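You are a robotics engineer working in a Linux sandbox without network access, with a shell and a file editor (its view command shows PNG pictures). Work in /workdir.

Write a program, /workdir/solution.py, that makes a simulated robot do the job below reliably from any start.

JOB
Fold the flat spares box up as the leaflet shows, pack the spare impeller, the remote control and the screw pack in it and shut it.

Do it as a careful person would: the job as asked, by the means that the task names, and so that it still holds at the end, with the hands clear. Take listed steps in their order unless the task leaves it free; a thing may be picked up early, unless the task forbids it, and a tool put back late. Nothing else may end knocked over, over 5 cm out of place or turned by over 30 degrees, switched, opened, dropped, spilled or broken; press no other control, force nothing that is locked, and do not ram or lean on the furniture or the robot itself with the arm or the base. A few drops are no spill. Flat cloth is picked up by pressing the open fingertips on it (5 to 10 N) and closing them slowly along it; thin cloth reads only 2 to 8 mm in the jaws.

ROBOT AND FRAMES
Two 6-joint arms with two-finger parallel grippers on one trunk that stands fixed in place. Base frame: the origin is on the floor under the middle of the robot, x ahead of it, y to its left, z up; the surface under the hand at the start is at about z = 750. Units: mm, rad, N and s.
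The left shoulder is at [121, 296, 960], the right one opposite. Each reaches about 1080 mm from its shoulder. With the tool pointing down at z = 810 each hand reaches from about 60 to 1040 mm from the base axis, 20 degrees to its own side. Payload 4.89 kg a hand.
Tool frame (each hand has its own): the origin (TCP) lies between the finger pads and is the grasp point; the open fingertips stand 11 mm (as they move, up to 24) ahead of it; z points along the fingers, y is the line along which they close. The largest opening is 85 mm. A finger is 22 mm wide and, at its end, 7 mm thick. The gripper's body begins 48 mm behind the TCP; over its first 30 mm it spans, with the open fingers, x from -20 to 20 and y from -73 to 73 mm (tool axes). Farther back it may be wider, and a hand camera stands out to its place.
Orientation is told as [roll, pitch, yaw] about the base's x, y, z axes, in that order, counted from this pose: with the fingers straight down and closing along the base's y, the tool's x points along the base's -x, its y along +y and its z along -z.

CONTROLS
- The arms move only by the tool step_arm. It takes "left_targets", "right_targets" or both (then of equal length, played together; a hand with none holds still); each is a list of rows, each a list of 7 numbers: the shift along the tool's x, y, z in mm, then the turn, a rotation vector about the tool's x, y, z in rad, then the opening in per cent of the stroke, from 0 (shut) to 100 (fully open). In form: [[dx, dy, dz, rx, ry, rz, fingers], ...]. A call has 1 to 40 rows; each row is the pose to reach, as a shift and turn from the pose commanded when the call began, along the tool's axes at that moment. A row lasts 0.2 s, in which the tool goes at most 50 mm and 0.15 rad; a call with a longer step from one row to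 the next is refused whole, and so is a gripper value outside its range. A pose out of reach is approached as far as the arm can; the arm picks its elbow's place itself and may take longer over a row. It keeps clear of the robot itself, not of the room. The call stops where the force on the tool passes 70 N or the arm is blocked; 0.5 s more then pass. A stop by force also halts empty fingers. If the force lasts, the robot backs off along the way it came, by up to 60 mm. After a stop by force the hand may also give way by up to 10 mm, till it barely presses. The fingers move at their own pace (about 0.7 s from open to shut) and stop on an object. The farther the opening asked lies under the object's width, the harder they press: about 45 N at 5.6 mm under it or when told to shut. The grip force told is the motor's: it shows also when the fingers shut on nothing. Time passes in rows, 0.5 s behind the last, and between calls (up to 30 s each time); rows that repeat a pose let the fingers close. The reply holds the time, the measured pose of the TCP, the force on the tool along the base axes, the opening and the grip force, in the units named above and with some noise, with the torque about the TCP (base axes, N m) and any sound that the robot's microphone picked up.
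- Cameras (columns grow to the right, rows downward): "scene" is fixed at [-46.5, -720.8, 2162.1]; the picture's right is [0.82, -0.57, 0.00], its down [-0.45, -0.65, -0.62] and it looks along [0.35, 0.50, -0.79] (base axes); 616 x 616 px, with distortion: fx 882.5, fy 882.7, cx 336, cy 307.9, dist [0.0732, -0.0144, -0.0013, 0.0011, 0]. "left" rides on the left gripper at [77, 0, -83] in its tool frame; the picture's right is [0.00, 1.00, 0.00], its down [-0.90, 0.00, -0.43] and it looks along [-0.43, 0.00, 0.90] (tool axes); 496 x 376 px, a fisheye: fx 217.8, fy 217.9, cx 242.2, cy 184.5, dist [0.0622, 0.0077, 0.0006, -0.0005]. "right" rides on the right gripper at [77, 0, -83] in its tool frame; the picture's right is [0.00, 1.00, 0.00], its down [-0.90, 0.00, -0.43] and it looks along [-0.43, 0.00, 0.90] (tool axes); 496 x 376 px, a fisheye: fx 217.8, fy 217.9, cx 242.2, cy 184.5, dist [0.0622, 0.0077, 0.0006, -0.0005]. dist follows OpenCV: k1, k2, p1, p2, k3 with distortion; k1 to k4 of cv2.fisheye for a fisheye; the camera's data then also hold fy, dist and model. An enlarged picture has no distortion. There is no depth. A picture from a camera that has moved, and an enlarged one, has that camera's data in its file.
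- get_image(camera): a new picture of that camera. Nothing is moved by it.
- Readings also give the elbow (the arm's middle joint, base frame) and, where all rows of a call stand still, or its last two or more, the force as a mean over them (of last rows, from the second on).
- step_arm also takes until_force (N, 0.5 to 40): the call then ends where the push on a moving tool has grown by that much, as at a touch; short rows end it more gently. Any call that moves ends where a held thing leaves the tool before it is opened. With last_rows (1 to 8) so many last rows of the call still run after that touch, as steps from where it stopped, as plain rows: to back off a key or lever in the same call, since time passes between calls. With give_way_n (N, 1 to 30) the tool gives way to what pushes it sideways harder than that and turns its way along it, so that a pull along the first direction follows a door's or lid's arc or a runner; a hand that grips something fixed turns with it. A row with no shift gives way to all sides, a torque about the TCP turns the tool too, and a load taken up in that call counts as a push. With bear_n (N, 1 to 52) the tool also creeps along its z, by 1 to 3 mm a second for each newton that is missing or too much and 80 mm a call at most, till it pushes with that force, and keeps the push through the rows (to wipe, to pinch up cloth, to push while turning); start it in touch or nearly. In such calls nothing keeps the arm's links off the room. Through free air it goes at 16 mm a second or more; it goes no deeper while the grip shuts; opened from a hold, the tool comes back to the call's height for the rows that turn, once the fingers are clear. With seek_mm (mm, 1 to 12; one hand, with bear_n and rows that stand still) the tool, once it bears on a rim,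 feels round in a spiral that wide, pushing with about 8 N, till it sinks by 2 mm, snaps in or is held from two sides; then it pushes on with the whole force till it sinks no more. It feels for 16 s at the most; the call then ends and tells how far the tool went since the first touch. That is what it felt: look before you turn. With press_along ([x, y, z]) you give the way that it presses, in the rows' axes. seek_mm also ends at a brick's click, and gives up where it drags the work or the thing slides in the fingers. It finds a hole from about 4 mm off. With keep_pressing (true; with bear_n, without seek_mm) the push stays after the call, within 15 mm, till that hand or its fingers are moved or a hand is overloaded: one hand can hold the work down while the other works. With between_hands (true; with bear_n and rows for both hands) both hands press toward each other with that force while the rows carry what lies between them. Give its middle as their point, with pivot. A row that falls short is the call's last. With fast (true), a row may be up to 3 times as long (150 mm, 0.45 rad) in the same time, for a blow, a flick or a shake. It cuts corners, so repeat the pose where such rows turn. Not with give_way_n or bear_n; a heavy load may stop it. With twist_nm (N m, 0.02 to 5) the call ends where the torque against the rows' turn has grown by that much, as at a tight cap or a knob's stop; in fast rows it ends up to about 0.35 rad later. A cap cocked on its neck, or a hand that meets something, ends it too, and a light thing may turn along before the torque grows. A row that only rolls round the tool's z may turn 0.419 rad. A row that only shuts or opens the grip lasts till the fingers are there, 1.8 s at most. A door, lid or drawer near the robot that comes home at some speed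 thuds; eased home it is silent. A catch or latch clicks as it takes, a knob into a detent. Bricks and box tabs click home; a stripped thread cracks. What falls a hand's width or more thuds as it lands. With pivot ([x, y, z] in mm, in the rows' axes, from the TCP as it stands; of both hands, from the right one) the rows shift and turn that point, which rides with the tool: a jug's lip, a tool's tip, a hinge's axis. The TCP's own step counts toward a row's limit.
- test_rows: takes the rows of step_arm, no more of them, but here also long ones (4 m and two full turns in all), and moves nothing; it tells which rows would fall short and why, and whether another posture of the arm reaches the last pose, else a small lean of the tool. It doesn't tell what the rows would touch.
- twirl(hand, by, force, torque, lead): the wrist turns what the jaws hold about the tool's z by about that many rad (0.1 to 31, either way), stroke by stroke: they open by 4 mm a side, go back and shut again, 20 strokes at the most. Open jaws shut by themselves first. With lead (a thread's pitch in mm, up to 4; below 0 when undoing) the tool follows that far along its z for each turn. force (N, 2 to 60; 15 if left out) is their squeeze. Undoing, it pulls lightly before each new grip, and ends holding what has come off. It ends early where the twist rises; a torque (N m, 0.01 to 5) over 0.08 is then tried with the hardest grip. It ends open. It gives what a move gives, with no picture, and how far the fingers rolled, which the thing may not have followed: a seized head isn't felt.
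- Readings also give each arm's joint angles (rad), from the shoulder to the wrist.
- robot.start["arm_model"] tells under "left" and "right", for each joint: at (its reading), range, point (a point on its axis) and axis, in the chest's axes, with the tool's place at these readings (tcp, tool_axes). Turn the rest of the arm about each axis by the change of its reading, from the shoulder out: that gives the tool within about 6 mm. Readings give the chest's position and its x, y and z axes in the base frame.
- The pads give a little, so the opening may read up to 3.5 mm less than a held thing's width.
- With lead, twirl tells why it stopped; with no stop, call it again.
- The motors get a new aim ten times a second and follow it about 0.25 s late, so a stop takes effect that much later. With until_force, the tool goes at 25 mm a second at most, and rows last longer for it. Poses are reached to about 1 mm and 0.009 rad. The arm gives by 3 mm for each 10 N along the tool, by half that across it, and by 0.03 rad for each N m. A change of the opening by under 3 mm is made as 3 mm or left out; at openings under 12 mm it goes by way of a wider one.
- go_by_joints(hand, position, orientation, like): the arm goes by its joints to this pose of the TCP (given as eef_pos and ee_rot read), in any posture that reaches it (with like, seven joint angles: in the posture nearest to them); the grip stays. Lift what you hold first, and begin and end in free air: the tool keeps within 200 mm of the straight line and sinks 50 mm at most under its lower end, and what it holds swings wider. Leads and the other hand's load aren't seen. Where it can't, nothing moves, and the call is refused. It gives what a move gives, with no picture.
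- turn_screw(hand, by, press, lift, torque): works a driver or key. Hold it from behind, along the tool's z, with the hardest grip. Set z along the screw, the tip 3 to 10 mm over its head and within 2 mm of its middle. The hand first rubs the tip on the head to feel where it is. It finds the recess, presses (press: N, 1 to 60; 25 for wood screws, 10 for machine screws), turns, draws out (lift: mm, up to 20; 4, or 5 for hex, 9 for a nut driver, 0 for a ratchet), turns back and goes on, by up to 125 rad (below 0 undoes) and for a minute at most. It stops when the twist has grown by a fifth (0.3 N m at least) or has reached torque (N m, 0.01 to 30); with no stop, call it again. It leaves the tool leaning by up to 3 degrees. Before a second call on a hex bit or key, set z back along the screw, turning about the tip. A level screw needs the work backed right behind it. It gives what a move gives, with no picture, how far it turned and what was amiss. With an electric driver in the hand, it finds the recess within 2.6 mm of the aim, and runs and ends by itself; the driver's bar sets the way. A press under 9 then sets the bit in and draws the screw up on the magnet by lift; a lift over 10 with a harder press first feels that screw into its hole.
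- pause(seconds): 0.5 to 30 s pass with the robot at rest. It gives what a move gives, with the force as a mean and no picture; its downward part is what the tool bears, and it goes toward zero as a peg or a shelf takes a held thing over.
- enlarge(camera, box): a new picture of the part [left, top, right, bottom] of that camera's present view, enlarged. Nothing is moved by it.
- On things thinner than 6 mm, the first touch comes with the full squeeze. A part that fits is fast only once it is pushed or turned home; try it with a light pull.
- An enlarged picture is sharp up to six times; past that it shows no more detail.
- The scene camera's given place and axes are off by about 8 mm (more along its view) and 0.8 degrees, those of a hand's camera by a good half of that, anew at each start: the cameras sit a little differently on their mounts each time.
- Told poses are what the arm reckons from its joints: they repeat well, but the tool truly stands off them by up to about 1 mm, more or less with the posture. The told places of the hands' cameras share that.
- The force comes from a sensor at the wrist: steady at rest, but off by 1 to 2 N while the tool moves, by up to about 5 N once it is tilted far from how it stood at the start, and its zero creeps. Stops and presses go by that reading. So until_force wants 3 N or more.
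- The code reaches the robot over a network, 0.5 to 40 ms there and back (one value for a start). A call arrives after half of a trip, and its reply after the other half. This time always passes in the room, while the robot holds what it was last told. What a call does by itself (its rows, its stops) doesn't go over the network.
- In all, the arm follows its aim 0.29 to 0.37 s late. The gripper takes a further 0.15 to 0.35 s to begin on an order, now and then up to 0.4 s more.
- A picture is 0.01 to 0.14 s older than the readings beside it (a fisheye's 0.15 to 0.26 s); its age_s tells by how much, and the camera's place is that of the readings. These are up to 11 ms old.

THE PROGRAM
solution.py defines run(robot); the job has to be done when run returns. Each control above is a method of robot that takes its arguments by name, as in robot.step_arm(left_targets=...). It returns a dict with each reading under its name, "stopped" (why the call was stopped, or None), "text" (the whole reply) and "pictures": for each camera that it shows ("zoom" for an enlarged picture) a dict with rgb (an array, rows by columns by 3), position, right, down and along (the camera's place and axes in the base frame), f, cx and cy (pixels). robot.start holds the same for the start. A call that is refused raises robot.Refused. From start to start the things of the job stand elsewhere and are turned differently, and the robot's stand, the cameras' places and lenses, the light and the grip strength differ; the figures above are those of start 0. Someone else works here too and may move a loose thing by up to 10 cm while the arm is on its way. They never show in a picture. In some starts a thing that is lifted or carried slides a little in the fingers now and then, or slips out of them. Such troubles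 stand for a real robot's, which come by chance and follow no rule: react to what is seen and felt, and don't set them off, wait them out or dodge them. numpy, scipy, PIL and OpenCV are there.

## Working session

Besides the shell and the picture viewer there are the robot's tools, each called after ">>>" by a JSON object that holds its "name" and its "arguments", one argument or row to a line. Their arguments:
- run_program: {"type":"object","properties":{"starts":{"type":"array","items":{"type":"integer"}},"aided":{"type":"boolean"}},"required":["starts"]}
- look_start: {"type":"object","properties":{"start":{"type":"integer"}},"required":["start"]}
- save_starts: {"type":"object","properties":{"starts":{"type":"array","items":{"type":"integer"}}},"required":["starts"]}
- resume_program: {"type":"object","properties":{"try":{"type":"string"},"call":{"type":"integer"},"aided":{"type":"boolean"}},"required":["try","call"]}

Start 0 reads:
time: 0.0
left_eef_pos: [555.7, 516.5, 1024.2]
left_ee_rot: [0.002, -0.002, -0.002]
left_force: [0.0, 0.0, 0.0]
left_torque: [0.0, 0.0, 0.0]
left_opening: 85.2
left_finger_force: 0.0
left_joint angles: [-0.461, 0.03, 0.0, 1.848, 1.88, 1.573, -0.463]
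left_elbow: [74.9, 419.0, 1385.1]
right_eef_pos: [560.2, 17.2, 1030.4]
right_ee_rot: [0.002, 0.0, -0.002]
right_force: [0.0, 0.0, 0.0]
right_torque: [0.0, 0.0, 0.0]
right_opening: 85.2
right_finger_force: 0.1
right_joint angles: [0.515, 0.401, 0.0, 1.37, 1.773, 1.569, 0.515]
right_elbow: [200.9, -332.0, 1350.9]
chest position: [-0.0, 0.2, 960.1]
chest axes: [[1.0, -0.0002, 0.0], [0.0002, 1.0, 0.0], [0.0, 0.0, 1.0]]
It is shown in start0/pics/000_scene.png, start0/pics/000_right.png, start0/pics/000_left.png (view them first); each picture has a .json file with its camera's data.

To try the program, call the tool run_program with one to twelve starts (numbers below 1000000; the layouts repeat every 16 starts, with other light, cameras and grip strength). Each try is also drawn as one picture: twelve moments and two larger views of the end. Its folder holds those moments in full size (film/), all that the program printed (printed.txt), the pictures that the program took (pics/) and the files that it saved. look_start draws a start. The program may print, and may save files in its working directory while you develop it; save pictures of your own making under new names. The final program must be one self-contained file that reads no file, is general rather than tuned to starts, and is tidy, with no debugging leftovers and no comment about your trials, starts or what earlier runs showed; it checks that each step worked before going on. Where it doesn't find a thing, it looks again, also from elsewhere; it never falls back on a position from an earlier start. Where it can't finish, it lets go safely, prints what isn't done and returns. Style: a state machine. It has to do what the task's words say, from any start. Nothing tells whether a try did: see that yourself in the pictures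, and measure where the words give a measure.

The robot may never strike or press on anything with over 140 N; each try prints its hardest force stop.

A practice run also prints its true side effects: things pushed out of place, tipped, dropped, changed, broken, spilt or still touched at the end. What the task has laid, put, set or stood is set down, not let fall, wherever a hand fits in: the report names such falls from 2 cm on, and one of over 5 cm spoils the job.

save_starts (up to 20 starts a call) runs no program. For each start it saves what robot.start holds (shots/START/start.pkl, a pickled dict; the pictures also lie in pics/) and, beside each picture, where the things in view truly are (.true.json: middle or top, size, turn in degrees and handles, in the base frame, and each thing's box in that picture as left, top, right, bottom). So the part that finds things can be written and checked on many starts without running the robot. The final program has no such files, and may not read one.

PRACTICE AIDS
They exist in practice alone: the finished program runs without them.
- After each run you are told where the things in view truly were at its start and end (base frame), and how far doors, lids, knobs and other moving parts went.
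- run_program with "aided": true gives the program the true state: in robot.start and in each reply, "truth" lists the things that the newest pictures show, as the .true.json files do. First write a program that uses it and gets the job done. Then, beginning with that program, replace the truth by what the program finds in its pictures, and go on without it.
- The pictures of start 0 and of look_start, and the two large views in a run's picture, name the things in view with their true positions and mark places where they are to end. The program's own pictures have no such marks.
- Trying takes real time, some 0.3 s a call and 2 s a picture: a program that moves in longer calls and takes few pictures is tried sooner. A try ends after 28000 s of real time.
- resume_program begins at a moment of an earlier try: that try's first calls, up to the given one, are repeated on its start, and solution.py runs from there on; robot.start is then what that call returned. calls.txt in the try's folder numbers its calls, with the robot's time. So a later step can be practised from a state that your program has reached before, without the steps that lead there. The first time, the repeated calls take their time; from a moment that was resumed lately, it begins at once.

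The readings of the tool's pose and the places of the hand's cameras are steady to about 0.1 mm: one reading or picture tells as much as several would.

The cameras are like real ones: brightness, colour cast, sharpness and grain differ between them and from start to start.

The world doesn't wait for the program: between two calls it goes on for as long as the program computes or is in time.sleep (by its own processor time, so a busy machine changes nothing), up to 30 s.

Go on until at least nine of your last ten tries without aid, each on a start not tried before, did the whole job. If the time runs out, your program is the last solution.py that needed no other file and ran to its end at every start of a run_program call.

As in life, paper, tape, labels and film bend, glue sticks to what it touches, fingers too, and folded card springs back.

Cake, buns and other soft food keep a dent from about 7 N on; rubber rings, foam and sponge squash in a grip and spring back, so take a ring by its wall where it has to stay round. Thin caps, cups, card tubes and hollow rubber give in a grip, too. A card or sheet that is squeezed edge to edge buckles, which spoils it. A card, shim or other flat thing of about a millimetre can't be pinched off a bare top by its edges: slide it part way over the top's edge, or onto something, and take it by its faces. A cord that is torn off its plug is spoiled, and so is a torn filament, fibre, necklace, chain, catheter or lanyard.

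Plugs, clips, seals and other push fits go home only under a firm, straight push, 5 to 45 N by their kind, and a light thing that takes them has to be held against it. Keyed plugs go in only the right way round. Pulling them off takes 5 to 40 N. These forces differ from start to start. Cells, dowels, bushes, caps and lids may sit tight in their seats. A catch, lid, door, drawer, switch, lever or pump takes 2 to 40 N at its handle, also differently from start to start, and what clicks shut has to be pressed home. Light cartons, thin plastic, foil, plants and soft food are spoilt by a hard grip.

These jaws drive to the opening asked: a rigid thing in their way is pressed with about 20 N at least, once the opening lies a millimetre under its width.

```bash
cd /workdir; ls -laR . | head -50; cat start0/pics/*.json; nproc; free -g; python3 -V
```

```text
.:
total 16
drwxr-xr-x  4 agent agent 4096 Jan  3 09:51 .
drwxr-xr-x 22 root  root  4096 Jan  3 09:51 ..
drwxr-xr-x  2 agent agent 4096 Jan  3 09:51 pics
drwxr-xr-x  3 agent agent 4096 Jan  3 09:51 start0

./pics:
total 8
drwxr-xr-x 2 agent agent 4096 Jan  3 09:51 .
drwxr-xr-x 4 agent agent 4096 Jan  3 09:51 ..

./start0:
total 12
drwxr-xr-x 3 agent agent 4096 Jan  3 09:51 .
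drwxr-xr-x 4 agent agent 4096 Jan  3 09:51 ..
drwxr-xr-x 2 agent agent 4096 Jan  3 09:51 pics

./start0/pics:
total 1092
drwxr-xr-x 2 agent agent   4096 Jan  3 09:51 .
drwxr-xr-x 3 agent agent   4096 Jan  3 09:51 ..
-rw-r--r-- 1 agent agent    269 Jan  1  1970 000_left.json
-rw-r--r-- 1 agent agent 239776 Jan  1  1970 000_left.png
-rw-r--r-- 1 agent agent    268 Jan  1  1970 000_right.json
-rw-r--r-- 1 agent agent 279763 Jan  1  1970 000_right.png
-rw-r--r-- 1 agent agent    274 Jan  1  1970 000_scene.json
-rw-r--r-- 1 agent agent 571855 Jan  1  1970 000_scene.png
{"position": [478.4, 516.5, 1106.6], "right": [0.0007, 1.0, 0.0015], "down": [0.9021, -0.0013, 0.4316], "along": [0.4316, 0.0011, -0.9021], "f": 217.8, "cx": 242.2, "cy": 184.5, "fy": 217.9, "dist": [0.0622, 0.0077, 0.0006, -0.0005], "model": "fisheye", "age_s": 0.162}{"position": [483.6, 17.3, 1113.9], "right": [0.0005, 1.0, 0.0007], "down": [0.9025, -0.0008, 0.4309], "along": [0.4309, 0.0004, -0.9025], "f": 217.8, "cx": 242.2, "cy": 184.5, "fy": 217.9, "dist": [0.0622, 0.0077, 0.0006, -0.0005], "model": "fisheye", "age_s": 0.213}{"position": [-46.5, -720.8, 2162.1], "right": [0.8192, -0.5735, 0.0], "down": [-0.452, -0.6457, -0.6155], "along": [0.353, 0.5042, -0.7881], "f": 882.5, "cx": 336.0, "cy": 307.9, "fy": 882.7, "dist": [0.0732, -0.0144, -0.0013, 0.0011, 0], "model": "radial", "age_s": 0.061}2
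               total        used        free      shared  buff/cache   available
Mem:               3           0           3           0           0           3
Swap:              0           0           0
Python 3.13.15
```

View /workdir/start0/pics/000_scene.png

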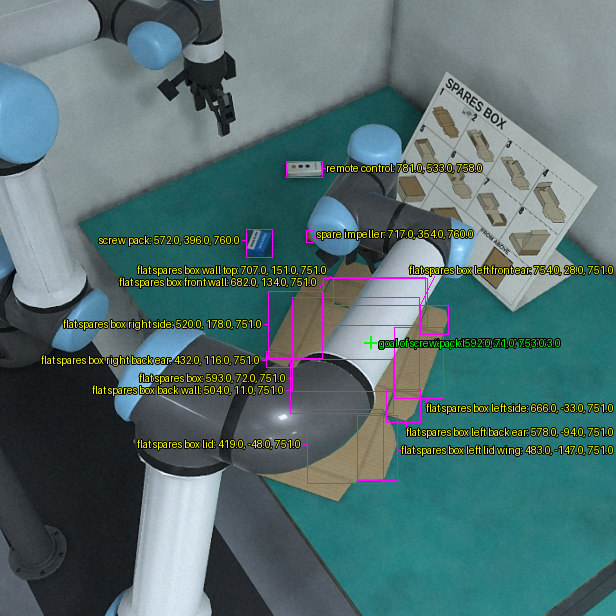

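View /workdir/start0/pics/000_right.png

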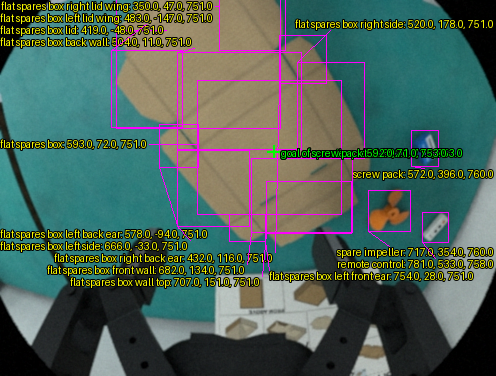

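View /workdir/start0/pics/000_left.png

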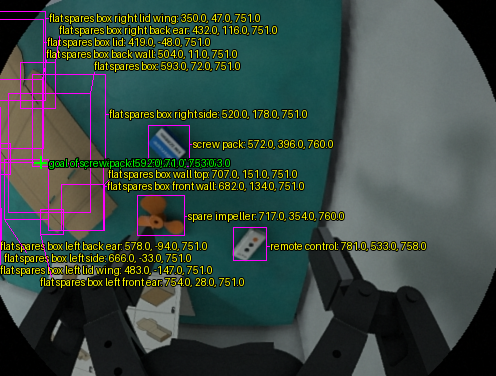

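>>> {"name": "save_starts", "arguments": {
  "starts": [0,1,2,3,4,5,6,7,8,9,10,11,12,13,14,15]
}}

```text
shots/0: start.pkl, pics/000_scene.true.json, pics/000_right.true.json, pics/000_left.true.json
shots/1: start.pkl, pics/000_scene.true.json, pics/000_right.true.json, pics/000_left.true.json
shots/2: start.pkl, pics/000_scene.true.json, pics/000_right.true.json, pics/000_left.true.json
shots/3: start.pkl, pics/000_scene.true.json, pics/000_right.true.json, pics/000_left.true.json
shots/4: start.pkl, pics/000_scene.true.json, pics/000_right.true.json, pics/000_left.true.json
shots/5: start.pkl, pics/000_scene.true.json, pics/000_right.true.json, pics/000_left.true.json
shots/6: start.pkl, pics/000_scene.true.json, pics/000_right.true.json, pics/000_left.true.json
shots/7: start.pkl, pics/000_scene.true.json, pics/000_right.true.json, pics/000_left.true.json
shots/8: start.pkl, pics/000_scene.true.json, pics/000_right.true.json, pics/000_left.true.json
shots/9: start.pkl, pics/000_scene.true.json, pics/000_right.true.json, pics/000_left.true.json
shots/10: start.pkl, pics/000_scene.true.json, pics/000_right.true.json, pics/000_left.true.json
shots/11: start.pkl, pics/000_scene.true.json, pics/000_right.true.json, pics/000_left.true.json
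shots/12: start.pkl, pics/000_scene.true.json, pics/000_right.true.json, pics/000_left.true.json
shots/13: start.pkl, pics/000_scene.true.json, pics/000_right.true.json, pics/000_left.true.json
shots/14: start.pkl, pics/000_scene.true.json, pics/000_right.true.json, pics/000_left.true.json
shots/15: start.pkl, pics/000_scene.true.json, pics/000_right.true.json, pics/000_left.true.json
```

```bash
cd /workdir; ls -R shots/0; cat shots/0/pics/000_scene.true.json; echo; python3 -c "
import pickle
d=pickle.load(open('shots/0/start.pkl','rb'))
for k,v in d.items():
    if k=='pictures':
        for c,p in v.items(): print(c,{a:(b if a!='rgb' else b.shape) for a,b in p.items()})
    else: print(k,repr(v))
"
```

```text
shots/0:
pics
start.pkl

shots/0/pics:
000_left.json
000_left.png
000_left.true.json
000_right.json
000_right.png
000_right.true.json
000_scene.json
000_scene.png
000_scene.true.json
{"time_s": 0.0, "things": [{"name": "flat spares box", "centre": [593.0, 72.0, 751.0], "size": [203.0, 163.0, 3.0], "yaw": 125.0, "tilt": 0, "foot_top_z": [750.0, 753.0], "box": [292, 297, 419, 391]}, {"name": "spare impeller", "centre": [717.0, 354.0, 760.0], "size": [102.0, 103.0, 20.0], "yaw": 172.0, "tilt": 0, "foot_top_z": [750.0, 770.0], "box": [306, 230, 313, 242]}, {"name": "flat spares box inside", "top": [592.0, 71.0, 753.0], "size": [176.0, 126.0], "yaw": 125.0}, {"name": "remote control", "centre": [781.0, 533.0, 758.0], "size": [36.0, 80.0, 17.0], "yaw": 59.0, "tilt": 0, "foot_top_z": [750.0, 767.0], "box": [286, 161, 322, 177]}, {"name": "screw pack", "centre": [572.0, 396.0, 760.0], "size": [55.0, 38.0, 20.0], "yaw": -139.0, "tilt": 0, "foot_top_z": [750.0, 770.0], "box": [246, 229, 272, 257]}, {"name": "flat spares box back wall", "centre": [504.0, 11.0, 751.0], "moves":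 "turns", "axis": [-0.57, 0.82, 0.0], "pivot": [526.0, 26.0, 751.0], "now": -0.0, "shut_open": [90.0, 0.0], "box": [290, 359, 393, 413]}, {"name": "flat spares box left back ear", "centre": [578.0, -94.0, 751.0], "handles": [[553.0, -98.0, 751.0]], "moves": "turns", "axis": [-0.57, 0.82, 0.0], "pivot": [602.0, -78.0, 751.0], "now": 0.0, "shut_open": [90.0, 0.0], "box": [386, 389, 420, 422]}, {"name": "flat spares box left side", "centre": [666.0, -33.0, 751.0], "moves": "turns", "axis": [-0.82, -0.57, 0.0], "pivot": [651.0, -11.0, 751.0], "now": 0.0, "shut_open": [90.0, 0.0], "box": [394, 327, 443, 398]}, {"name": "flat spares box lid", "centre": [419.0, -48.0, 751.0], "moves": "turns", "axis": [-0.57, 0.82, 0.0], "pivot": [482.0, -4.0, 751.0], "now": 0.0, "shut_open": [90.0, 0.0], "box": [307, 409, 383, 483]}, {"name": "flat spares box right back ear", "centre": [432.0, 116.0, 751.0], "handles": [[415.0, 100.0, 751.0]], "moves": "turns", "axis": [-0.57, 0.82, 0.0], "pivot": [455.0, 134.0, 751.0], "now": 0.0, "shut_open": [90.0, 0.0], "box": [266, 351, 293, 367]}, {"name": "flat spares box right side", "centre": [520.0, 178.0, 751.0], "moves": "turns", "axis": [0.82, 0.57, 0.0], "pivot": [535.0, 156.0, 751.0], "now": 0.0, "shut_open": [90.0, 0.0], "box": [268, 291, 322, 358]}, {"name": "flat spares box front wall", "centre": [682.0, 134.0, 751.0], "moves": "turns", "axis": [0.57, -0.82, 0.0], "pivot": [660.0, 119.0, 751.0], "now": -0.0, "shut_open": [90.0, 0.0], "box": [323, 278, 427, 325]}, {"name": "flat spares box left lid wing", "centre": [483.0, -147.0, 751.0], "handles": [[483.0, -167.0, 751.0]], "moves": "turns", "axis": [-0.82, -0.57, 0.0], "pivot": [475.0, -128.0, 751.0], "now": 0.0, "shut_open": [90.0, 0.0], "box": [357, 415, 397, 480]}, {"name": "flat spares box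 left front ear", "centre": [754.0, 28.0, 751.0], "handles": [[767.0, 50.0, 751.0]], "moves": "turns", "axis": [0.57, -0.82, 0.0], "pivot": [731.0, 11.0, 751.0], "now": -0.0, "shut_open": [90.0, 0.0], "box": [420, 305, 448, 334]}, {"name": "flat spares box wall top", "centre": [707.0, 151.0, 751.0], "moves": "turns", "axis": [0.57, -0.82, 0.0], "pivot": [704.0, 149.0, 751.0], "now": -0.0, "shut_open": [90.0, 0.0], "box": [333, 277, 425, 305]}, {"name": "flat spares box right lid wing", "centre": [350.0, 47.0, 751.0], "handles": [[330.0, 53.0, 751.0]], "moves": "turns", "axis": [0.82, 0.57, 0.0], "pivot": [364.0, 32.0, 751.0], "now": 0.0, "shut_open": [90.0, 0.0]}]}
stopped None
text 'time: 0.0\nleft_eef_pos: [555.7, 516.5, 1024.2]\nleft_ee_rot: [0.002, -0.002, -0.002]\nleft_force: [0.0, 0.0, 0.0]\nleft_torque: [0.0, 0.0, 0.0]\nleft_opening: 85.2\nleft_finger_force: 0.0\nleft_joint angles: [-0.461, 0.03, 0.0, 1.848, 1.88, 1.573, -0.463]\nleft_elbow: [74.9, 419.0, 1385.1]\nright_eef_pos: [560.2, 17.2, 1030.4]\nright_ee_rot: [0.002, 0.0, -0.002]\nright_force: [0.0, 0.0, 0.0]\nright_torque: [0.0, 0.0, 0.0]\nright_opening: 85.2\nright_finger_force: 0.1\nright_joint angles: [0.515, 0.401, 0.0, 1.37, 1.773, 1.569, 0.515]\nright_elbow: [200.9, -332.0, 1350.9]\nchest position: [-0.0, 0.2, 960.1]\nchest axes: [[1.0, -0.0002, 0.0], [0.0002, 1.0, 0.0], [0.0, 0.0, 1.0]]'
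time 0.0
left_eef_pos [555.7, 516.5, 1024.2]
left_ee_rot [0.002, -0.002, -0.002]
left_force [0.0, 0.0, 0.0]
left_torque [0.0, 0.0, 0.0]
left_opening 85.2
left_finger_force 0.0
left_joint angles [-0.461, 0.03, 0.0, 1.848, 1.88, 1.573, -0.463]
left_elbow [74.9, 419.0, 1385.1]
right_eef_pos [560.2, 17.2, 1030.4]
right_ee_rot [0.002, 0.0, -0.002]
right_force [0.0, 0.0, 0.0]
right_torque [0.0, 0.0, 0.0]
right_opening 85.2
right_finger_force 0.1
right_joint angles [0.515, 0.401, 0.0, 1.37, 1.773, 1.569, 0.515]
right_elbow [200.9, -332.0, 1350.9]
chest position [-0.0, 0.2, 960.1]
chest axes [[1.0, -0.0002, 0.0], [0.0002, 1.0, 0.0], [0.0, 0.0, 1.0]]
scene {'position': array([ -46.5, -720.8, 2162.1]), 'right': array([ 0.8192, -0.5735,  0.    ]), 'down': array([-0.452 , -0.6457, -0.6155]), 'along': array([ 0.353 ,  0.5042, -0.7881]), 'f': 882.5, 'cx': 336.0, 'cy': 307.9, 'fy': 882.7, 'dist': array([ 0.0732, -0.0144, -0.0013,  0.0011,  0.    ]), 'model': 'radial', 'age_s': 0.061, 'rgb': (616, 616, 3)}
right {'position': array([ 483.6,   17.3, 1113.9]), 'right': array([5.e-04, 1.e+00, 7.e-04]), 'down': array([ 9.025e-01, -8.000e-04,  4.309e-01]), 'along': array([ 4.309e-01,  4.000e-04, -9.025e-01]), 'f': 217.8, 'cx': 242.2, 'cy': 184.5, 'fy': 217.9, 'dist': array([ 0.0622,  0.0077,  0.0006, -0.0005]), 'model': 'fisheye', 'age_s': 0.213, 'rgb': (376, 496, 3)}
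left {'position': array([ 478.4,  516.5, 1106.6]), 'right': array([7.0e-04, 1.0e+00, 1.5e-03]), 'down': array([ 0.9021, -0.0013,  0.4316]), 'along': array([ 0.4316,  0.0011, -0.9021]), 'f': 217.8, 'cx': 242.2, 'cy': 184.5, 'fy': 217.9, 'dist': array([ 0.0622,  0.0077,  0.0006, -0.0005]), 'model': 'fisheye', 'age_s': 0.162, 'rgb': (376, 496, 3)}
arm_model {'left': {'at': [-0.46059, 0.03054, 0.0, 1.84761, 1.87989, 1.57219, -0.46181], 'range': [[-2.96706, 2.96706], [-1.65806, 1.95477], [0.0, 0.0], [0.03491, 2.86234], [-1.15192, 4.76475], [-2.96706, 2.96706], [-3.05433, 3.05433]], 'point': [[60.0, 420.0, 0.0], [121.3, 296.4, 0.0], [121.3, 296.4, 0.0], [74.7, 419.5, 424.8], [409.4, 585.6, 306.2], [465.9, 471.8, 306.2], [555.6, 516.4, 206.4]], 'axis': [[0.0, 0.0, -1.0], [-0.4444, 0.8958, 0.0], [0.0, 0.0, 0.0], [-0.4444, 0.8958, 0.0], [0.4444, -0.8958, 0.0], [0.8958, 0.4444, 0.0017], [-0.0009, -0.002, 1.0]], 'slides': [False, False, False, False, False, False, False], 'tcp': [555.7, 516.7, 64.3], 'tool_axes': [[-1.0, 0.0012, -0.0009], [0.0012, 1.0, 0.002], [0.0009, 0.002, -1.0]]}, 'right': {'at': [0.51487, 0.4023, 0.0, 1.37078, 1.77378, 1.56975, 0.51574], 'range': [[-2.96706, 2.96706], [-1.65806, 1.95477], [0.0, 0.0], [0.03491, 2.86234], [-1.15192, 4.76475], [-2.96706, 2.96706], [-3.05433, 3.05433]], 'point': [[60.0, -420.0, 0.0], [-7.9, -299.9, 0.0], [-7.9, -299.9, 0.0], [201.4, -332.0, 391.1], [535.6, -142.9, 312.3], [473.1, -32.4, 312.3], [560.1, 17.0, 212.4]], 'axis': [[0.0, 0.0, 1.0], [-0.4924, 0.8704, 0.0], [0.0, 0.0, 0.0], [-0.4924, 0.8704, 0.0], [0.4924, -0.8704, 0.0], [-0.8704, -0.4924, -0.0007], [0.0001, 0.0013, -1.0]], 'slides': [False, False, False, False, False, False, False], 'tcp': [560.1, 17.2, 70.3], 'tool_axes': [[-1.0, 0.0008, -0.0001], [0.0008, 1.0, 0.0013],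 [0.0001, 0.0013, -1.0]]}}
```

```bash
cd /workdir; python3 -c "
import json,glob,pickle
for s in range(16):
    T={}
    for c in ['scene','right','left']:
        for t in json.load(open(f'shots/{s}/pics/000_{c}.true.json'))['things']: T[t['name']]=t
    d=pickle.load(open(f'shots/{s}/start.pkl','rb'))
    print(s,d['left_eef_pos'],d['right_eef_pos'],d['chest position'],d['pictures']['scene']['position'])
    for n,t in T.items():
        if 'moves' not in t: print('   ',n,t.get('centre',t.get('top')),t.get('size'),t.get('yaw'))
    print('    parts',[n.replace('flat spares box ','') for n,t in T.items() if 'moves' in t])
"
python3 -c "
from PIL import Image
W=Image.new('RGB',(616*4,616*4))
for s in range(16):
    W.paste(Image.open(f'shots/{s}/pics/000_scene.png'),((s%4)*616,(s//4)*616))
W.resize((1848,1848)).save('all_scene.png')
W=Image.new('RGB',(496*4,376*4))
for s in range(16):
    W.paste(Image.open(f'shots/{s}/pics/000_right.png'),((s%4)*496,(s//4)*376))
W.save('all_right.png')
"
```

```text
0 [555.7, 516.5, 1024.2] [560.2, 17.2, 1030.4] [-0.0, 0.2, 960.1] [ -46.5 -720.8 2162.1]
    flat spares box [593.0, 72.0, 751.0] [203.0, 163.0, 3.0] 125.0
    spare impeller [717.0, 354.0, 760.0] [102.0, 103.0, 20.0] 172.0
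    flat spares box inside [592.0, 71.0, 753.0] [176.0, 126.0] 125.0
    remote control [781.0, 533.0, 758.0] [36.0, 80.0, 17.0] 59.0
    screw pack [572.0, 396.0, 760.0] [55.0, 38.0, 20.0] -139.0
    parts ['back wall', 'left back ear', 'left side', 'lid', 'right back ear', 'right side', 'front wall', 'left lid wing', 'left front ear', 'wall top', 'right lid wing']
1 [498.3, 370.0, 1032.9] [554.9, -77.9, 1071.5] [-0.1, -0.1, 959.9] [ 278.8 -806.5 1699.1]
    flat spares box [530.0, -34.0, 751.0] [203.0, 163.0, 3.0] 23.0
    spare impeller [832.0, 288.0, 760.0] [102.0, 103.0, 20.0] 40.0
    flat spares box inside [529.0, -33.0, 753.0] [176.0, 126.0] 23.0
    remote control [722.0, 115.0, 758.0] [36.0, 80.0, 17.0] -94.0
    screw pack [656.0, 328.0, 760.0] [55.0, 38.0, 20.0] 76.0
    parts ['lid flap', 'front wall', 'right lid wing', 'wall top', 'inner wall', 'right side', 'right front ear', 'left side', 'left front ear', 'lid', 'back wall']
2 [442.2, 343.7, 1086.7] [556.2, -65.6, 1036.8] [-0.0, 0.0, 960.0] [ 454.9 -672.8 1492. ]
    flat spares box [711.0, -19.0, 751.0] [203.0, 163.0, 3.0] -164.0
    spare impeller [626.0, 356.0, 760.0] [102.0, 103.0, 20.0] 143.0
    flat spares box inside [712.0, -20.0, 753.0] [176.0, 126.0] -164.0
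    remote control [637.0, 214.0, 758.0] [36.0, 80.0, 17.0] 163.0
    screw pack [753.0, 363.0, 760.0] [55.0, 38.0, 20.0] -90.0
    parts ['right side', 'right back ear', 'right front ear', 'back wall', 'front wall', 'wall top', 'right lid wing', 'inner wall', 'lid', 'left side', 'left back ear']
3 [523.1, 420.4, 1042.9] [558.3, -47.2, 1086.6] [-0.0, 0.0, 959.8] [ 440.6  111.4 1803.9]
    flat spares box [619.0, 110.0, 751.0] [203.0, 163.0, 3.0] 156.0
    spare impeller [980.0, 269.0, 760.0] [102.0, 103.0, 20.0] -56.0
    flat spares box inside [618.0, 108.0, 753.0] [176.0, 126.0] 156.0
    remote control [641.0, 405.0, 758.0] [36.0, 80.0, 17.0] -117.0
    screw pack [742.0, 425.0, 760.0] [55.0, 38.0, 20.0] 108.0
    parts ['right front ear', 'lid', 'back wall', 'left lid wing', 'right lid wing', 'left back ear', 'lid flap', 'right back ear', 'inner wall', 'wall top', 'front wall']
4 [535.1, 368.0, 1008.0] [551.4, -101.2, 1009.3] [-0.1, 0.1, 960.1] [ 157.8 -829.5 1554.3]
    flat spares box [567.0, 65.0, 751.0] [203.0, 163.0, 3.0] 178.0
    spare impeller [956.0, 331.0, 760.0] [102.0, 103.0, 20.0] 149.0
    flat spares box inside [567.0, 63.0, 753.0] [176.0, 126.0] 178.0
    remote control [562.0, 385.0, 758.0] [36.0, 80.0, 17.0] -38.0
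    screw pack [745.0, 326.0, 760.0] [55.0, 38.0, 20.0] -77.0
    parts ['lid', 'back wall', 'right lid wing', 'right back ear', 'left lid wing', 'inner wall', 'lid flap', 'left back ear', 'wall top', 'front wall', 'right side']
5 [421.4, 490.6, 1042.6] [558.1, -50.3, 1020.2] [0.0, 0.0, 960.3] [ 358.7 -553.7 1421.2]
    flat spares box [560.0, 70.0, 751.0] [203.0, 163.0, 3.0] -174.0
    spare impeller [858.0, 407.0, 760.0] [102.0, 103.0, 20.0] -49.0
    flat spares box inside [560.0, 68.0, 753.0] [176.0, 126.0] -174.0
    remote control [712.0, 534.0, 758.0] [36.0, 80.0, 17.0] -99.0
    screw pack [677.0, 426.0, 760.0] [55.0, 38.0, 20.0] 160.0
    parts ['back wall', 'lid', 'right back ear', 'right lid wing', 'left back ear', 'left lid wing', 'right side', 'left side', 'lid flap', 'front wall', 'right front ear']
6 [490.8, 443.7, 997.5] [646.4, -151.7, 1044.5] [0.1, -0.1, 959.9] [ 532.4 -632.5 1426.5]
    flat spares box [671.0, -51.0, 751.0] [203.0, 163.0, 3.0] 56.0
    spare impeller [856.0, 301.0, 760.0] [102.0, 103.0, 20.0] -105.0
    flat spares box inside [670.0, -50.0, 753.0] [176.0, 126.0] 56.0
    remote control [728.0, 378.0, 758.0] [36.0, 80.0, 17.0] -124.0
    screw pack [578.0, 325.0, 760.0] [55.0, 38.0, 20.0] -166.0
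    parts ['left side', 'left front ear', 'front wall', 'wall top', 'left back ear', 'inner wall', 'back wall', 'right side', 'right front ear', 'right lid wing', 'left lid wing']
7 [522.4, 389.4, 988.8] [550.3, -108.6, 1003.4] [-0.1, 0.1, 960.0] [ 138.  -813.5 1745.9]
    flat spares box [590.0, -28.0, 751.0] [203.0, 163.0, 3.0] 167.0
    spare impeller [733.0, 246.0, 760.0] [102.0, 103.0, 20.0] 130.0
    flat spares box inside [590.0, -30.0, 753.0] [176.0, 126.0] 167.0
    remote control [613.0, 237.0, 758.0] [36.0, 80.0, 17.0] 2.0
    screw pack [630.0, 454.0, 760.0] [55.0, 38.0, 20.0] -16.0
    parts ['back wall', 'right back ear', 'lid', 'right side', 'left back ear', 'right lid wing', 'left side', 'left lid wing', 'front wall', 'right front ear', 'lid flap']
8 [407.5, 384.6, 1057.8] [558.2, -50.8, 1036.7] [-0.0, -0.1, 960.0] [ 520.7 -467.7 1450.9]
    flat spares box [627.0, 75.0, 751.0] [203.0, 163.0, 3.0] 96.0
    spare impeller [747.0, 454.0, 760.0] [102.0, 103.0, 20.0] -11.0
    flat spares box inside [626.0, 75.0, 753.0] [176.0, 126.0] 96.0
    remote control [887.0, 292.0, 758.0] [36.0, 80.0, 17.0] 176.0
    screw pack [772.0, 323.0, 760.0] [55.0, 38.0, 20.0] 51.0
    parts ['left back ear', 'left side', 'back wall', 'left lid wing', 'lid', 'left front ear', 'front wall', 'right lid wing', 'right back ear', 'wall top', 'lid flap']
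9 [456.9, 324.4, 1053.9] [557.3, -65.9, 1022.4] [0.2, 0.0, 960.1] [ 467.2 -592.7 1434.1]
    flat spares box [767.0, -32.0, 751.0] [203.0, 163.0, 3.0] 15.0
    spare impeller [963.0, 375.0, 760.0] [102.0, 103.0, 20.0] 120.0
    flat spares box inside [766.0, -30.0, 753.0] [176.0, 126.0] 15.0
    remote control [704.0, 430.0, 758.0] [36.0, 80.0, 17.0] 40.0
    screw pack [992.0, 215.0, 760.0] [55.0, 38.0, 20.0] 162.0
    parts ['left side', 'left back ear', 'left front ear', 'left lid wing', 'back wall', 'front wall', 'wall top', 'lid flap', 'lid', 'inner wall', 'right side']
10 [514.7, 323.1, 1047.2] [554.1, -83.0, 1003.4] [0.0, 0.1, 960.1] [ 456.4 -462.6 1646.4]
    flat spares box [795.0, -15.0, 751.0] [203.0, 163.0, 3.0] -170.0
    spare impeller [949.0, 273.0, 760.0] [102.0, 103.0, 20.0] -12.0
    flat spares box inside [795.0, -17.0, 753.0] [176.0, 126.0] -170.0
    remote control [833.0, 383.0, 758.0] [36.0, 80.0, 17.0] 155.0
    screw pack [711.0, 285.0, 760.0] [55.0, 38.0, 20.0] -92.0
    parts ['right side', 'right back ear', 'right front ear', 'right lid wing', 'back wall', 'front wall', 'wall top', 'lid', 'inner wall']
11 [621.7, 414.9, 987.1] [558.4, -41.2, 1029.3] [0.0, -0.0, 960.0] [ 539.2 -485.6 1473. ]
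    flat spares box [781.0, 3.0, 751.0] [203.0, 163.0, 3.0] 11.0
    spare impeller [993.0, 388.0, 760.0] [102.0, 103.0, 20.0] -90.0
    flat spares box inside [781.0, 4.0, 753.0] [176.0, 126.0] 11.0
    remote control [828.0, 405.0, 758.0] [36.0, 80.0, 17.0] -61.0
    screw pack [748.0, 423.0, 760.0] [55.0, 38.0, 20.0] 88.0
    parts ['lid flap', 'left side', 'left front ear', 'left back ear', 'left lid wing', 'lid', 'front wall', 'back wall', 'right lid wing', 'wall top', 'inner wall']
12 [492.1, 402.2, 1015.7] [558.4, -51.6, 1090.4] [-0.1, 0.1, 960.0] [ 375.2  419.  2046.9]
    flat spares box [703.0, 118.0, 751.0] [203.0, 163.0, 3.0] 163.0
    spare impeller [870.0, 381.0, 760.0] [102.0, 103.0, 20.0] -134.0
    flat spares box inside [702.0, 117.0, 753.0] [176.0, 126.0] 163.0
    remote control [653.0, 388.0, 758.0] [36.0, 80.0, 17.0] -5.0
    screw pack [747.0, 459.0, 760.0] [55.0, 38.0, 20.0] -8.0
    parts ['right front ear', 'right lid wing', 'lid', 'right back ear', 'back wall', 'lid flap', 'right side', 'inner wall', 'wall top', 'left lid wing', 'front wall']
13 [551.2, 358.7, 1011.6] [590.6, -111.8, 1039.9] [-0.1, 0.0, 960.0] [ 546.7 -608.5 1533.8]
    flat spares box [784.0, -36.0, 751.0] [203.0, 163.0, 3.0] 180.0
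    spare impeller [833.0, 272.0, 760.0] [102.0, 103.0, 20.0] -56.0
    flat spares box inside [784.0, -38.0, 753.0] [176.0, 126.0] 180.0
    remote control [679.0, 456.0, 758.0] [36.0, 80.0, 17.0] -7.0
    screw pack [710.0, 286.0, 760.0] [55.0, 38.0, 20.0] 72.0
    parts ['right back ear', 'right side', 'right lid wing', 'right front ear', 'back wall', 'lid', 'front wall', 'wall top', 'inner wall', 'lid flap', 'left back ear']
14 [584.0, 431.7, 983.8] [640.8, -86.7, 1004.4] [0.0, 0.0, 959.7] [ 377.9 -821.7 1722.8]
    flat spares box [647.0, -46.0, 751.0] [203.0, 163.0, 3.0] 49.0
    spare impeller [872.0, 394.0, 760.0] [102.0, 103.0, 20.0] -166.0
    flat spares box inside [645.0, -45.0, 753.0] [176.0, 126.0] 49.0
    remote control [647.0, 287.0, 758.0] [36.0, 80.0, 17.0] -173.0
    screw pack [784.0, 235.0, 760.0] [55.0, 38.0, 20.0] -6.0
    parts ['front wall', 'left side', 'wall top', 'left front ear', 'back wall', 'inner wall', 'left back ear', 'right side', 'right front ear', 'right back ear', 'right lid wing']
15 [568.7, 426.8, 1008.9] [560.2, -23.3, 1053.0] [-0.1, 0.1, 960.2] [ 223.1 -791.  1647. ]
    flat spares box [672.0, 69.0, 751.0] [203.0, 163.0, 3.0] -151.0
    spare impeller [935.0, 407.0, 760.0] [102.0, 103.0, 20.0] 98.0
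    flat spares box inside [673.0, 68.0, 753.0] [176.0, 126.0] -151.0
    remote control [647.0, 400.0, 758.0] [36.0, 80.0, 17.0] -175.0
    screw pack [741.0, 401.0, 760.0] [55.0, 38.0, 20.0] -88.0
    parts ['right side', 'right back ear', 'right front ear', 'inner wall', 'back wall', 'wall top', 'right lid wing', 'front wall', 'left front ear', 'lid', 'left side']
```

View /workdir/all_scene.png

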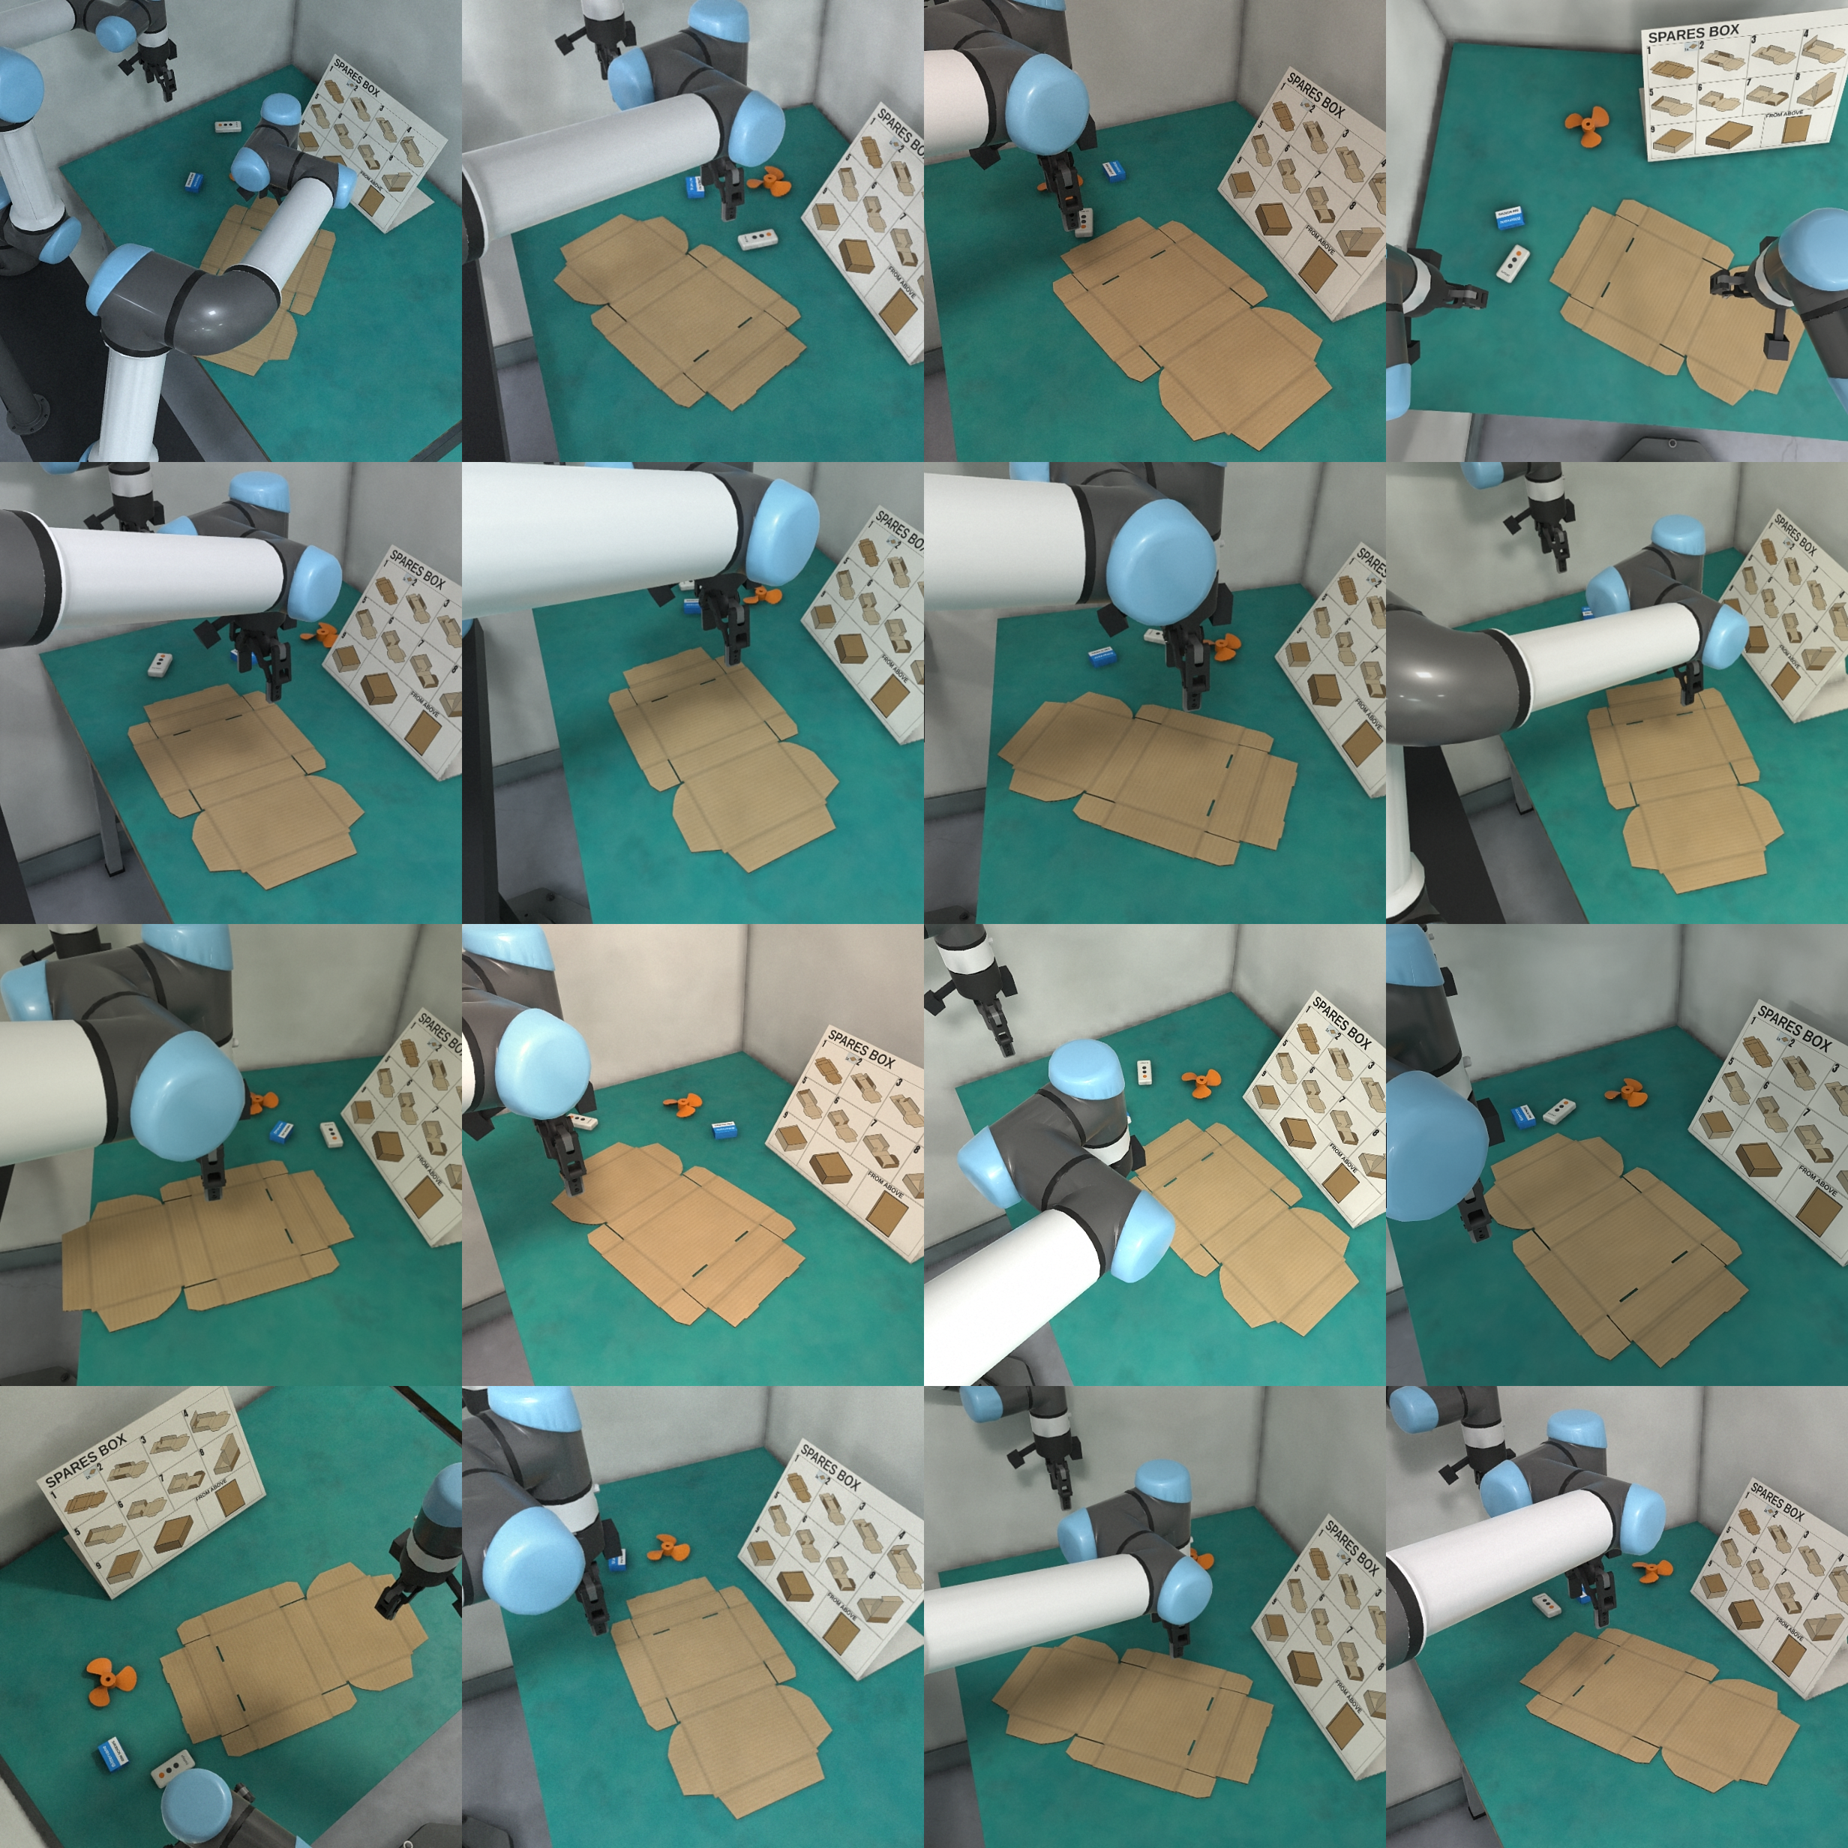

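```bash
cd /workdir; cat > solution.py <<'E'
import json
def run(robot):
    for b in ([335,10,616,220],[335,45,480,125],[470,30,616,115],[335,100,480,180],[470,85,616,170],[335,145,480,220],[470,135,616,210],[200,250,580,560]):
        r=robot.enlarge(camera='scene',box=b)
        print(r['text'][:300], r['pictures']['zoom']['rgb'].shape)
    print(json.dumps(robot.start.get('truth')))
    print([m for m in dir(robot) if not m.startswith('_')])
E
```

```text
(no output)
```

>>> {"name": "run_program", "arguments": {
  "starts": [3],
  "aided": true
}}

```text
start 3: the program ran to its end; ended at 0 s after 8 calls; force stops 0; side effects: none; picture: runs/002_start3/film.png
truly, at the start (base frame, mm): flat spares box middle [619.0, 110.0, 751.0], turned 156.0 degrees; spare impeller middle [980.0, 269.0, 760.0], turned -56.0 degrees; flat spares box inside top [618.0, 108.0, 753.0], turned 156.0 degrees; remote control middle [641.0, 405.0, 758.0], turned -117.0 degrees; screw pack middle [742.0, 425.0, 760.0], turned 108.0 degrees; flat spares box right front ear middle [545.0, 260.0, 751.0], turned to -0.0 degrees (shut 90.0, open 0.0); flat spares box lid middle [533.0, -83.0, 751.0], turned to 0.0 degrees (shut 90.0, open 0.0); flat spares box back wall middle [575.0, 11.0, 751.0], turned to -0.0 degrees (shut 90.0, open 0.0); flat spares box left lid wing middle [639.0, -134.0, 751.0], turned to 0.0 degrees (shut 90.0, open 0.0); flat spares box right lid wing middle [425.0, -39.0, 751.0], turned to 0.0 degrees (shut 90.0, open 0.0); flat spares box left back ear middle [692.0, -40.0, 751.0], turned to 0.0 degrees (shut 90.0, open 0.0); flat spares box lid flap middle [493.0, -173.0, 751.0], turned to 0.0 degrees (shut 90.0, open 0.0);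 flat spares box right back ear middle [458.0, 64.0, 751.0], turned to 0.0 degrees (shut 90.0, open 0.0); flat spares box inner wall middle [687.0, 263.0, 751.0], turned to -0.0 degrees (shut 90.0, open 0.0); flat spares box wall top middle [675.0, 236.0, 751.0], turned to -0.0 degrees (shut 90.0, open 0.0); flat spares box front wall middle [663.0, 209.0, 751.0], turned to -0.0 degrees (shut 90.0, open 0.0)
truly, at the end (base frame, mm): flat spares box middle [619.0, 110.0, 751.0], turned 156.0 degrees; spare impeller middle [980.0, 269.0, 760.0], turned -56.0 degrees; flat spares box inside top [618.0, 108.0, 753.0], turned 156.0 degrees; remote control middle [641.0, 405.0, 758.0], turned -117.0 degrees; screw pack middle [742.0, 425.0, 760.0], turned 108.0 degrees; flat spares box right front ear middle [545.0, 260.0, 751.0], turned to -0.0 degrees (shut 90.0, open 0.0); flat spares box lid middle [533.0, -83.0, 751.0], turned to 0.0 degrees (shut 90.0, open 0.0); flat spares box back wall middle [575.0, 11.0, 751.0], turned to -0.0 degrees (shut 90.0, open 0.0); flat spares box left lid wing middle [639.0, -134.0, 751.0], turned to 0.0 degrees (shut 90.0, open 0.0); flat spares box left back ear middle [692.0, -40.0, 751.0], turned to 0.0 degrees (shut 90.0, open 0.0); flat spares box right lid wing middle [425.0, -39.0, 751.0], turned to 0.0 degrees (shut 90.0, open 0.0); flat spares box lid flap middle [493.0, -173.0, 751.0], turned to 0.0 degrees (shut 90.0, open 0.0); flat spares box right back ear middle [458.0, 64.0, 751.0], turned to 0.0 degrees (shut 90.0, open 0.0); flat spares box inner wall middle [687.0, 263.0, 751.0], turned to -0.0 degrees (shut 90.0, open 0.0); flat spares box wall top middle [675.0, 236.0, 751.0], turned to -0.0 degrees (shut 90.0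, open 0.0); flat spares box front wall middle [663.0, 209.0, 751.0], turned to -0.0 degrees (shut 90.0, open 0.0)
truly, parts that move: flat spares box right front ear turns from 90 (shut) to 0 (open) degrees: -0 at the start, -0 to -0 on the way, -0 at the end; flat spares box lid turns from 90 (shut) to 0 (open) degrees: 0 at the start, 0 to 0 on the way, 0 at the end; flat spares box back wall turns from 90 (shut) to 0 (open) degrees: -0 at the start, -0 to -0 on the way, -0 at the end; flat spares box left lid wing turns from 90 (shut) to 0 (open) degrees: 0 at the start, 0 to 0 on the way, 0 at the end; flat spares box right lid wing turns from 90 (shut) to 0 (open) degrees: 0 at the start, 0 to 0 on the way, 0 at the end; flat spares box left back ear turns from 90 (shut) to 0 (open) degrees: 0 at the start, 0 to 0 on the way, 0 at the end; flat spares box lid flap turns from 90 (shut) to 0 (open) degrees: 0 at the start, 0 to 0 on the way, 0 at the end; flat spares box right back ear turns from 90 (shut) to 0 (open) degrees: 0 at the start, 0 to 0 on the way, 0 at the end
.0]}, {"name": "screw pack", "centre": [742.0, 425.0, 760.0], "size": [55.0, 38.0, 20.0], "yaw": 108.0, "tilt": 0, "foot_top_z": [750.0, 770.0]}, {"name": "flat spares box right front ear", "centre": [545.0, 260.0, 751.0], "handles": [[558.0, 279.0, 751.0]], "moves": "turns", "axis": [0.91, -0.4, 0.0], "pivot": [533.0, 234.0, 751.0], "now": -0.0, "shut_open": [90.0, 0.0]}, {"name": "flat spares box lid", "centre": [533.0, -83.0, 751.0], "moves": "turns", "axis": [-0.91, 0.4, 0.0], "pivot": [564.0, -13.0, 751.0], "now": 0.0, "shut_open": [90.0, 0.0]}, {"name": "flat spares box back wall", "centre": [575.0, 11.0, 751.0], "moves": "turns", "axis": [-0.91, 0.4, 0.0], "pivot": [586.0, 35.0, 751.0],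 "now": -0.0, "shut_open": [90.0, 0.0]}, {"name": "flat spares box left lid wing", "centre": [639.0, -134.0, 751.0], "handles": [[649.0, -152.0, 751.0]], "moves": "turns", "axis": [-0.4, -0.91, 0.0], "pivot": [622.0, -123.0, 751.0], "now": 0.0, "shut_open": [90.0, 0.0]}, {"name": "flat spares box right lid wing", "centre": [425.0, -39.0, 751.0], "handles": [[404.0, -43.0, 751.0]], "moves": "turns", "axis": [0.4, 0.91, 0.0], "pivot": [445.0, -44.0, 751.0], "now": 0.0, "shut_open": [90.0, 0.0]}, {"name": "flat spares box left back ear", "centre": [692.0, -40.0, 751.0], "handles": [[674.0, -57.0, 751.0]], "moves": "turns", "axis": [-0.91, 0.4, 0.0], "pivot": [705.0, -14.0, 751.0], "now": 0.0, "shut_open": [90.0, 0.0]}, {"name": "flat spares box lid flap", "centre": [493.0, -173.0, 751.0], "handles": [[487.0, -187.0, 751.0]], "moves": "turns", "axis": [-0.91, 0.4, 0.0], "pivot": [502.0, -153.0, 751.0], "now": 0.0, "shut_open": [90.0, 0.0]}, {"name": "flat spares box right back ear", "centre": [458.0, 64.0, 751.0], "handles": [[453.0, 41.0, 751.0]], "moves": "turns", "axis": [-0.91, 0.4, 0.0], "pivot": [469.0, 91.0, 751.0], "now": 0.0, "shut_open": [90.0, 0.0]}, {"name": "flat spares box inner wall", "centre": [687.0, 263.0, 751.0], "handles": [[694.0, 280.0, 751.0]], "moves": "turns", "axis": [0.91, -0.4, 0.0], "pivot": [676.0, 239.0, 751.0], "now": -0.0, "shut_open": [90.0, 0.0]}, {"name": "flat spares box wall top", "centre": [675.0, 236.0, 751.0], "moves": "turns", "axis": [0.91, -0.4, 0.0], "pivot": [673.0, 233.0, 751.0], "now": -0.0, "shut_open": [90.0, 0.0]}, {"name": "flat spares box front wall", "centre": [663.0, 209.0, 751.0], "moves": "turns", "axis": [0.91, -0.4, 0.0], "pivot": [652.0, 185.0, 751.0], "now": -0.0, "shut_open": [90.0, 0.0]}]
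['Refused', 'start']
```

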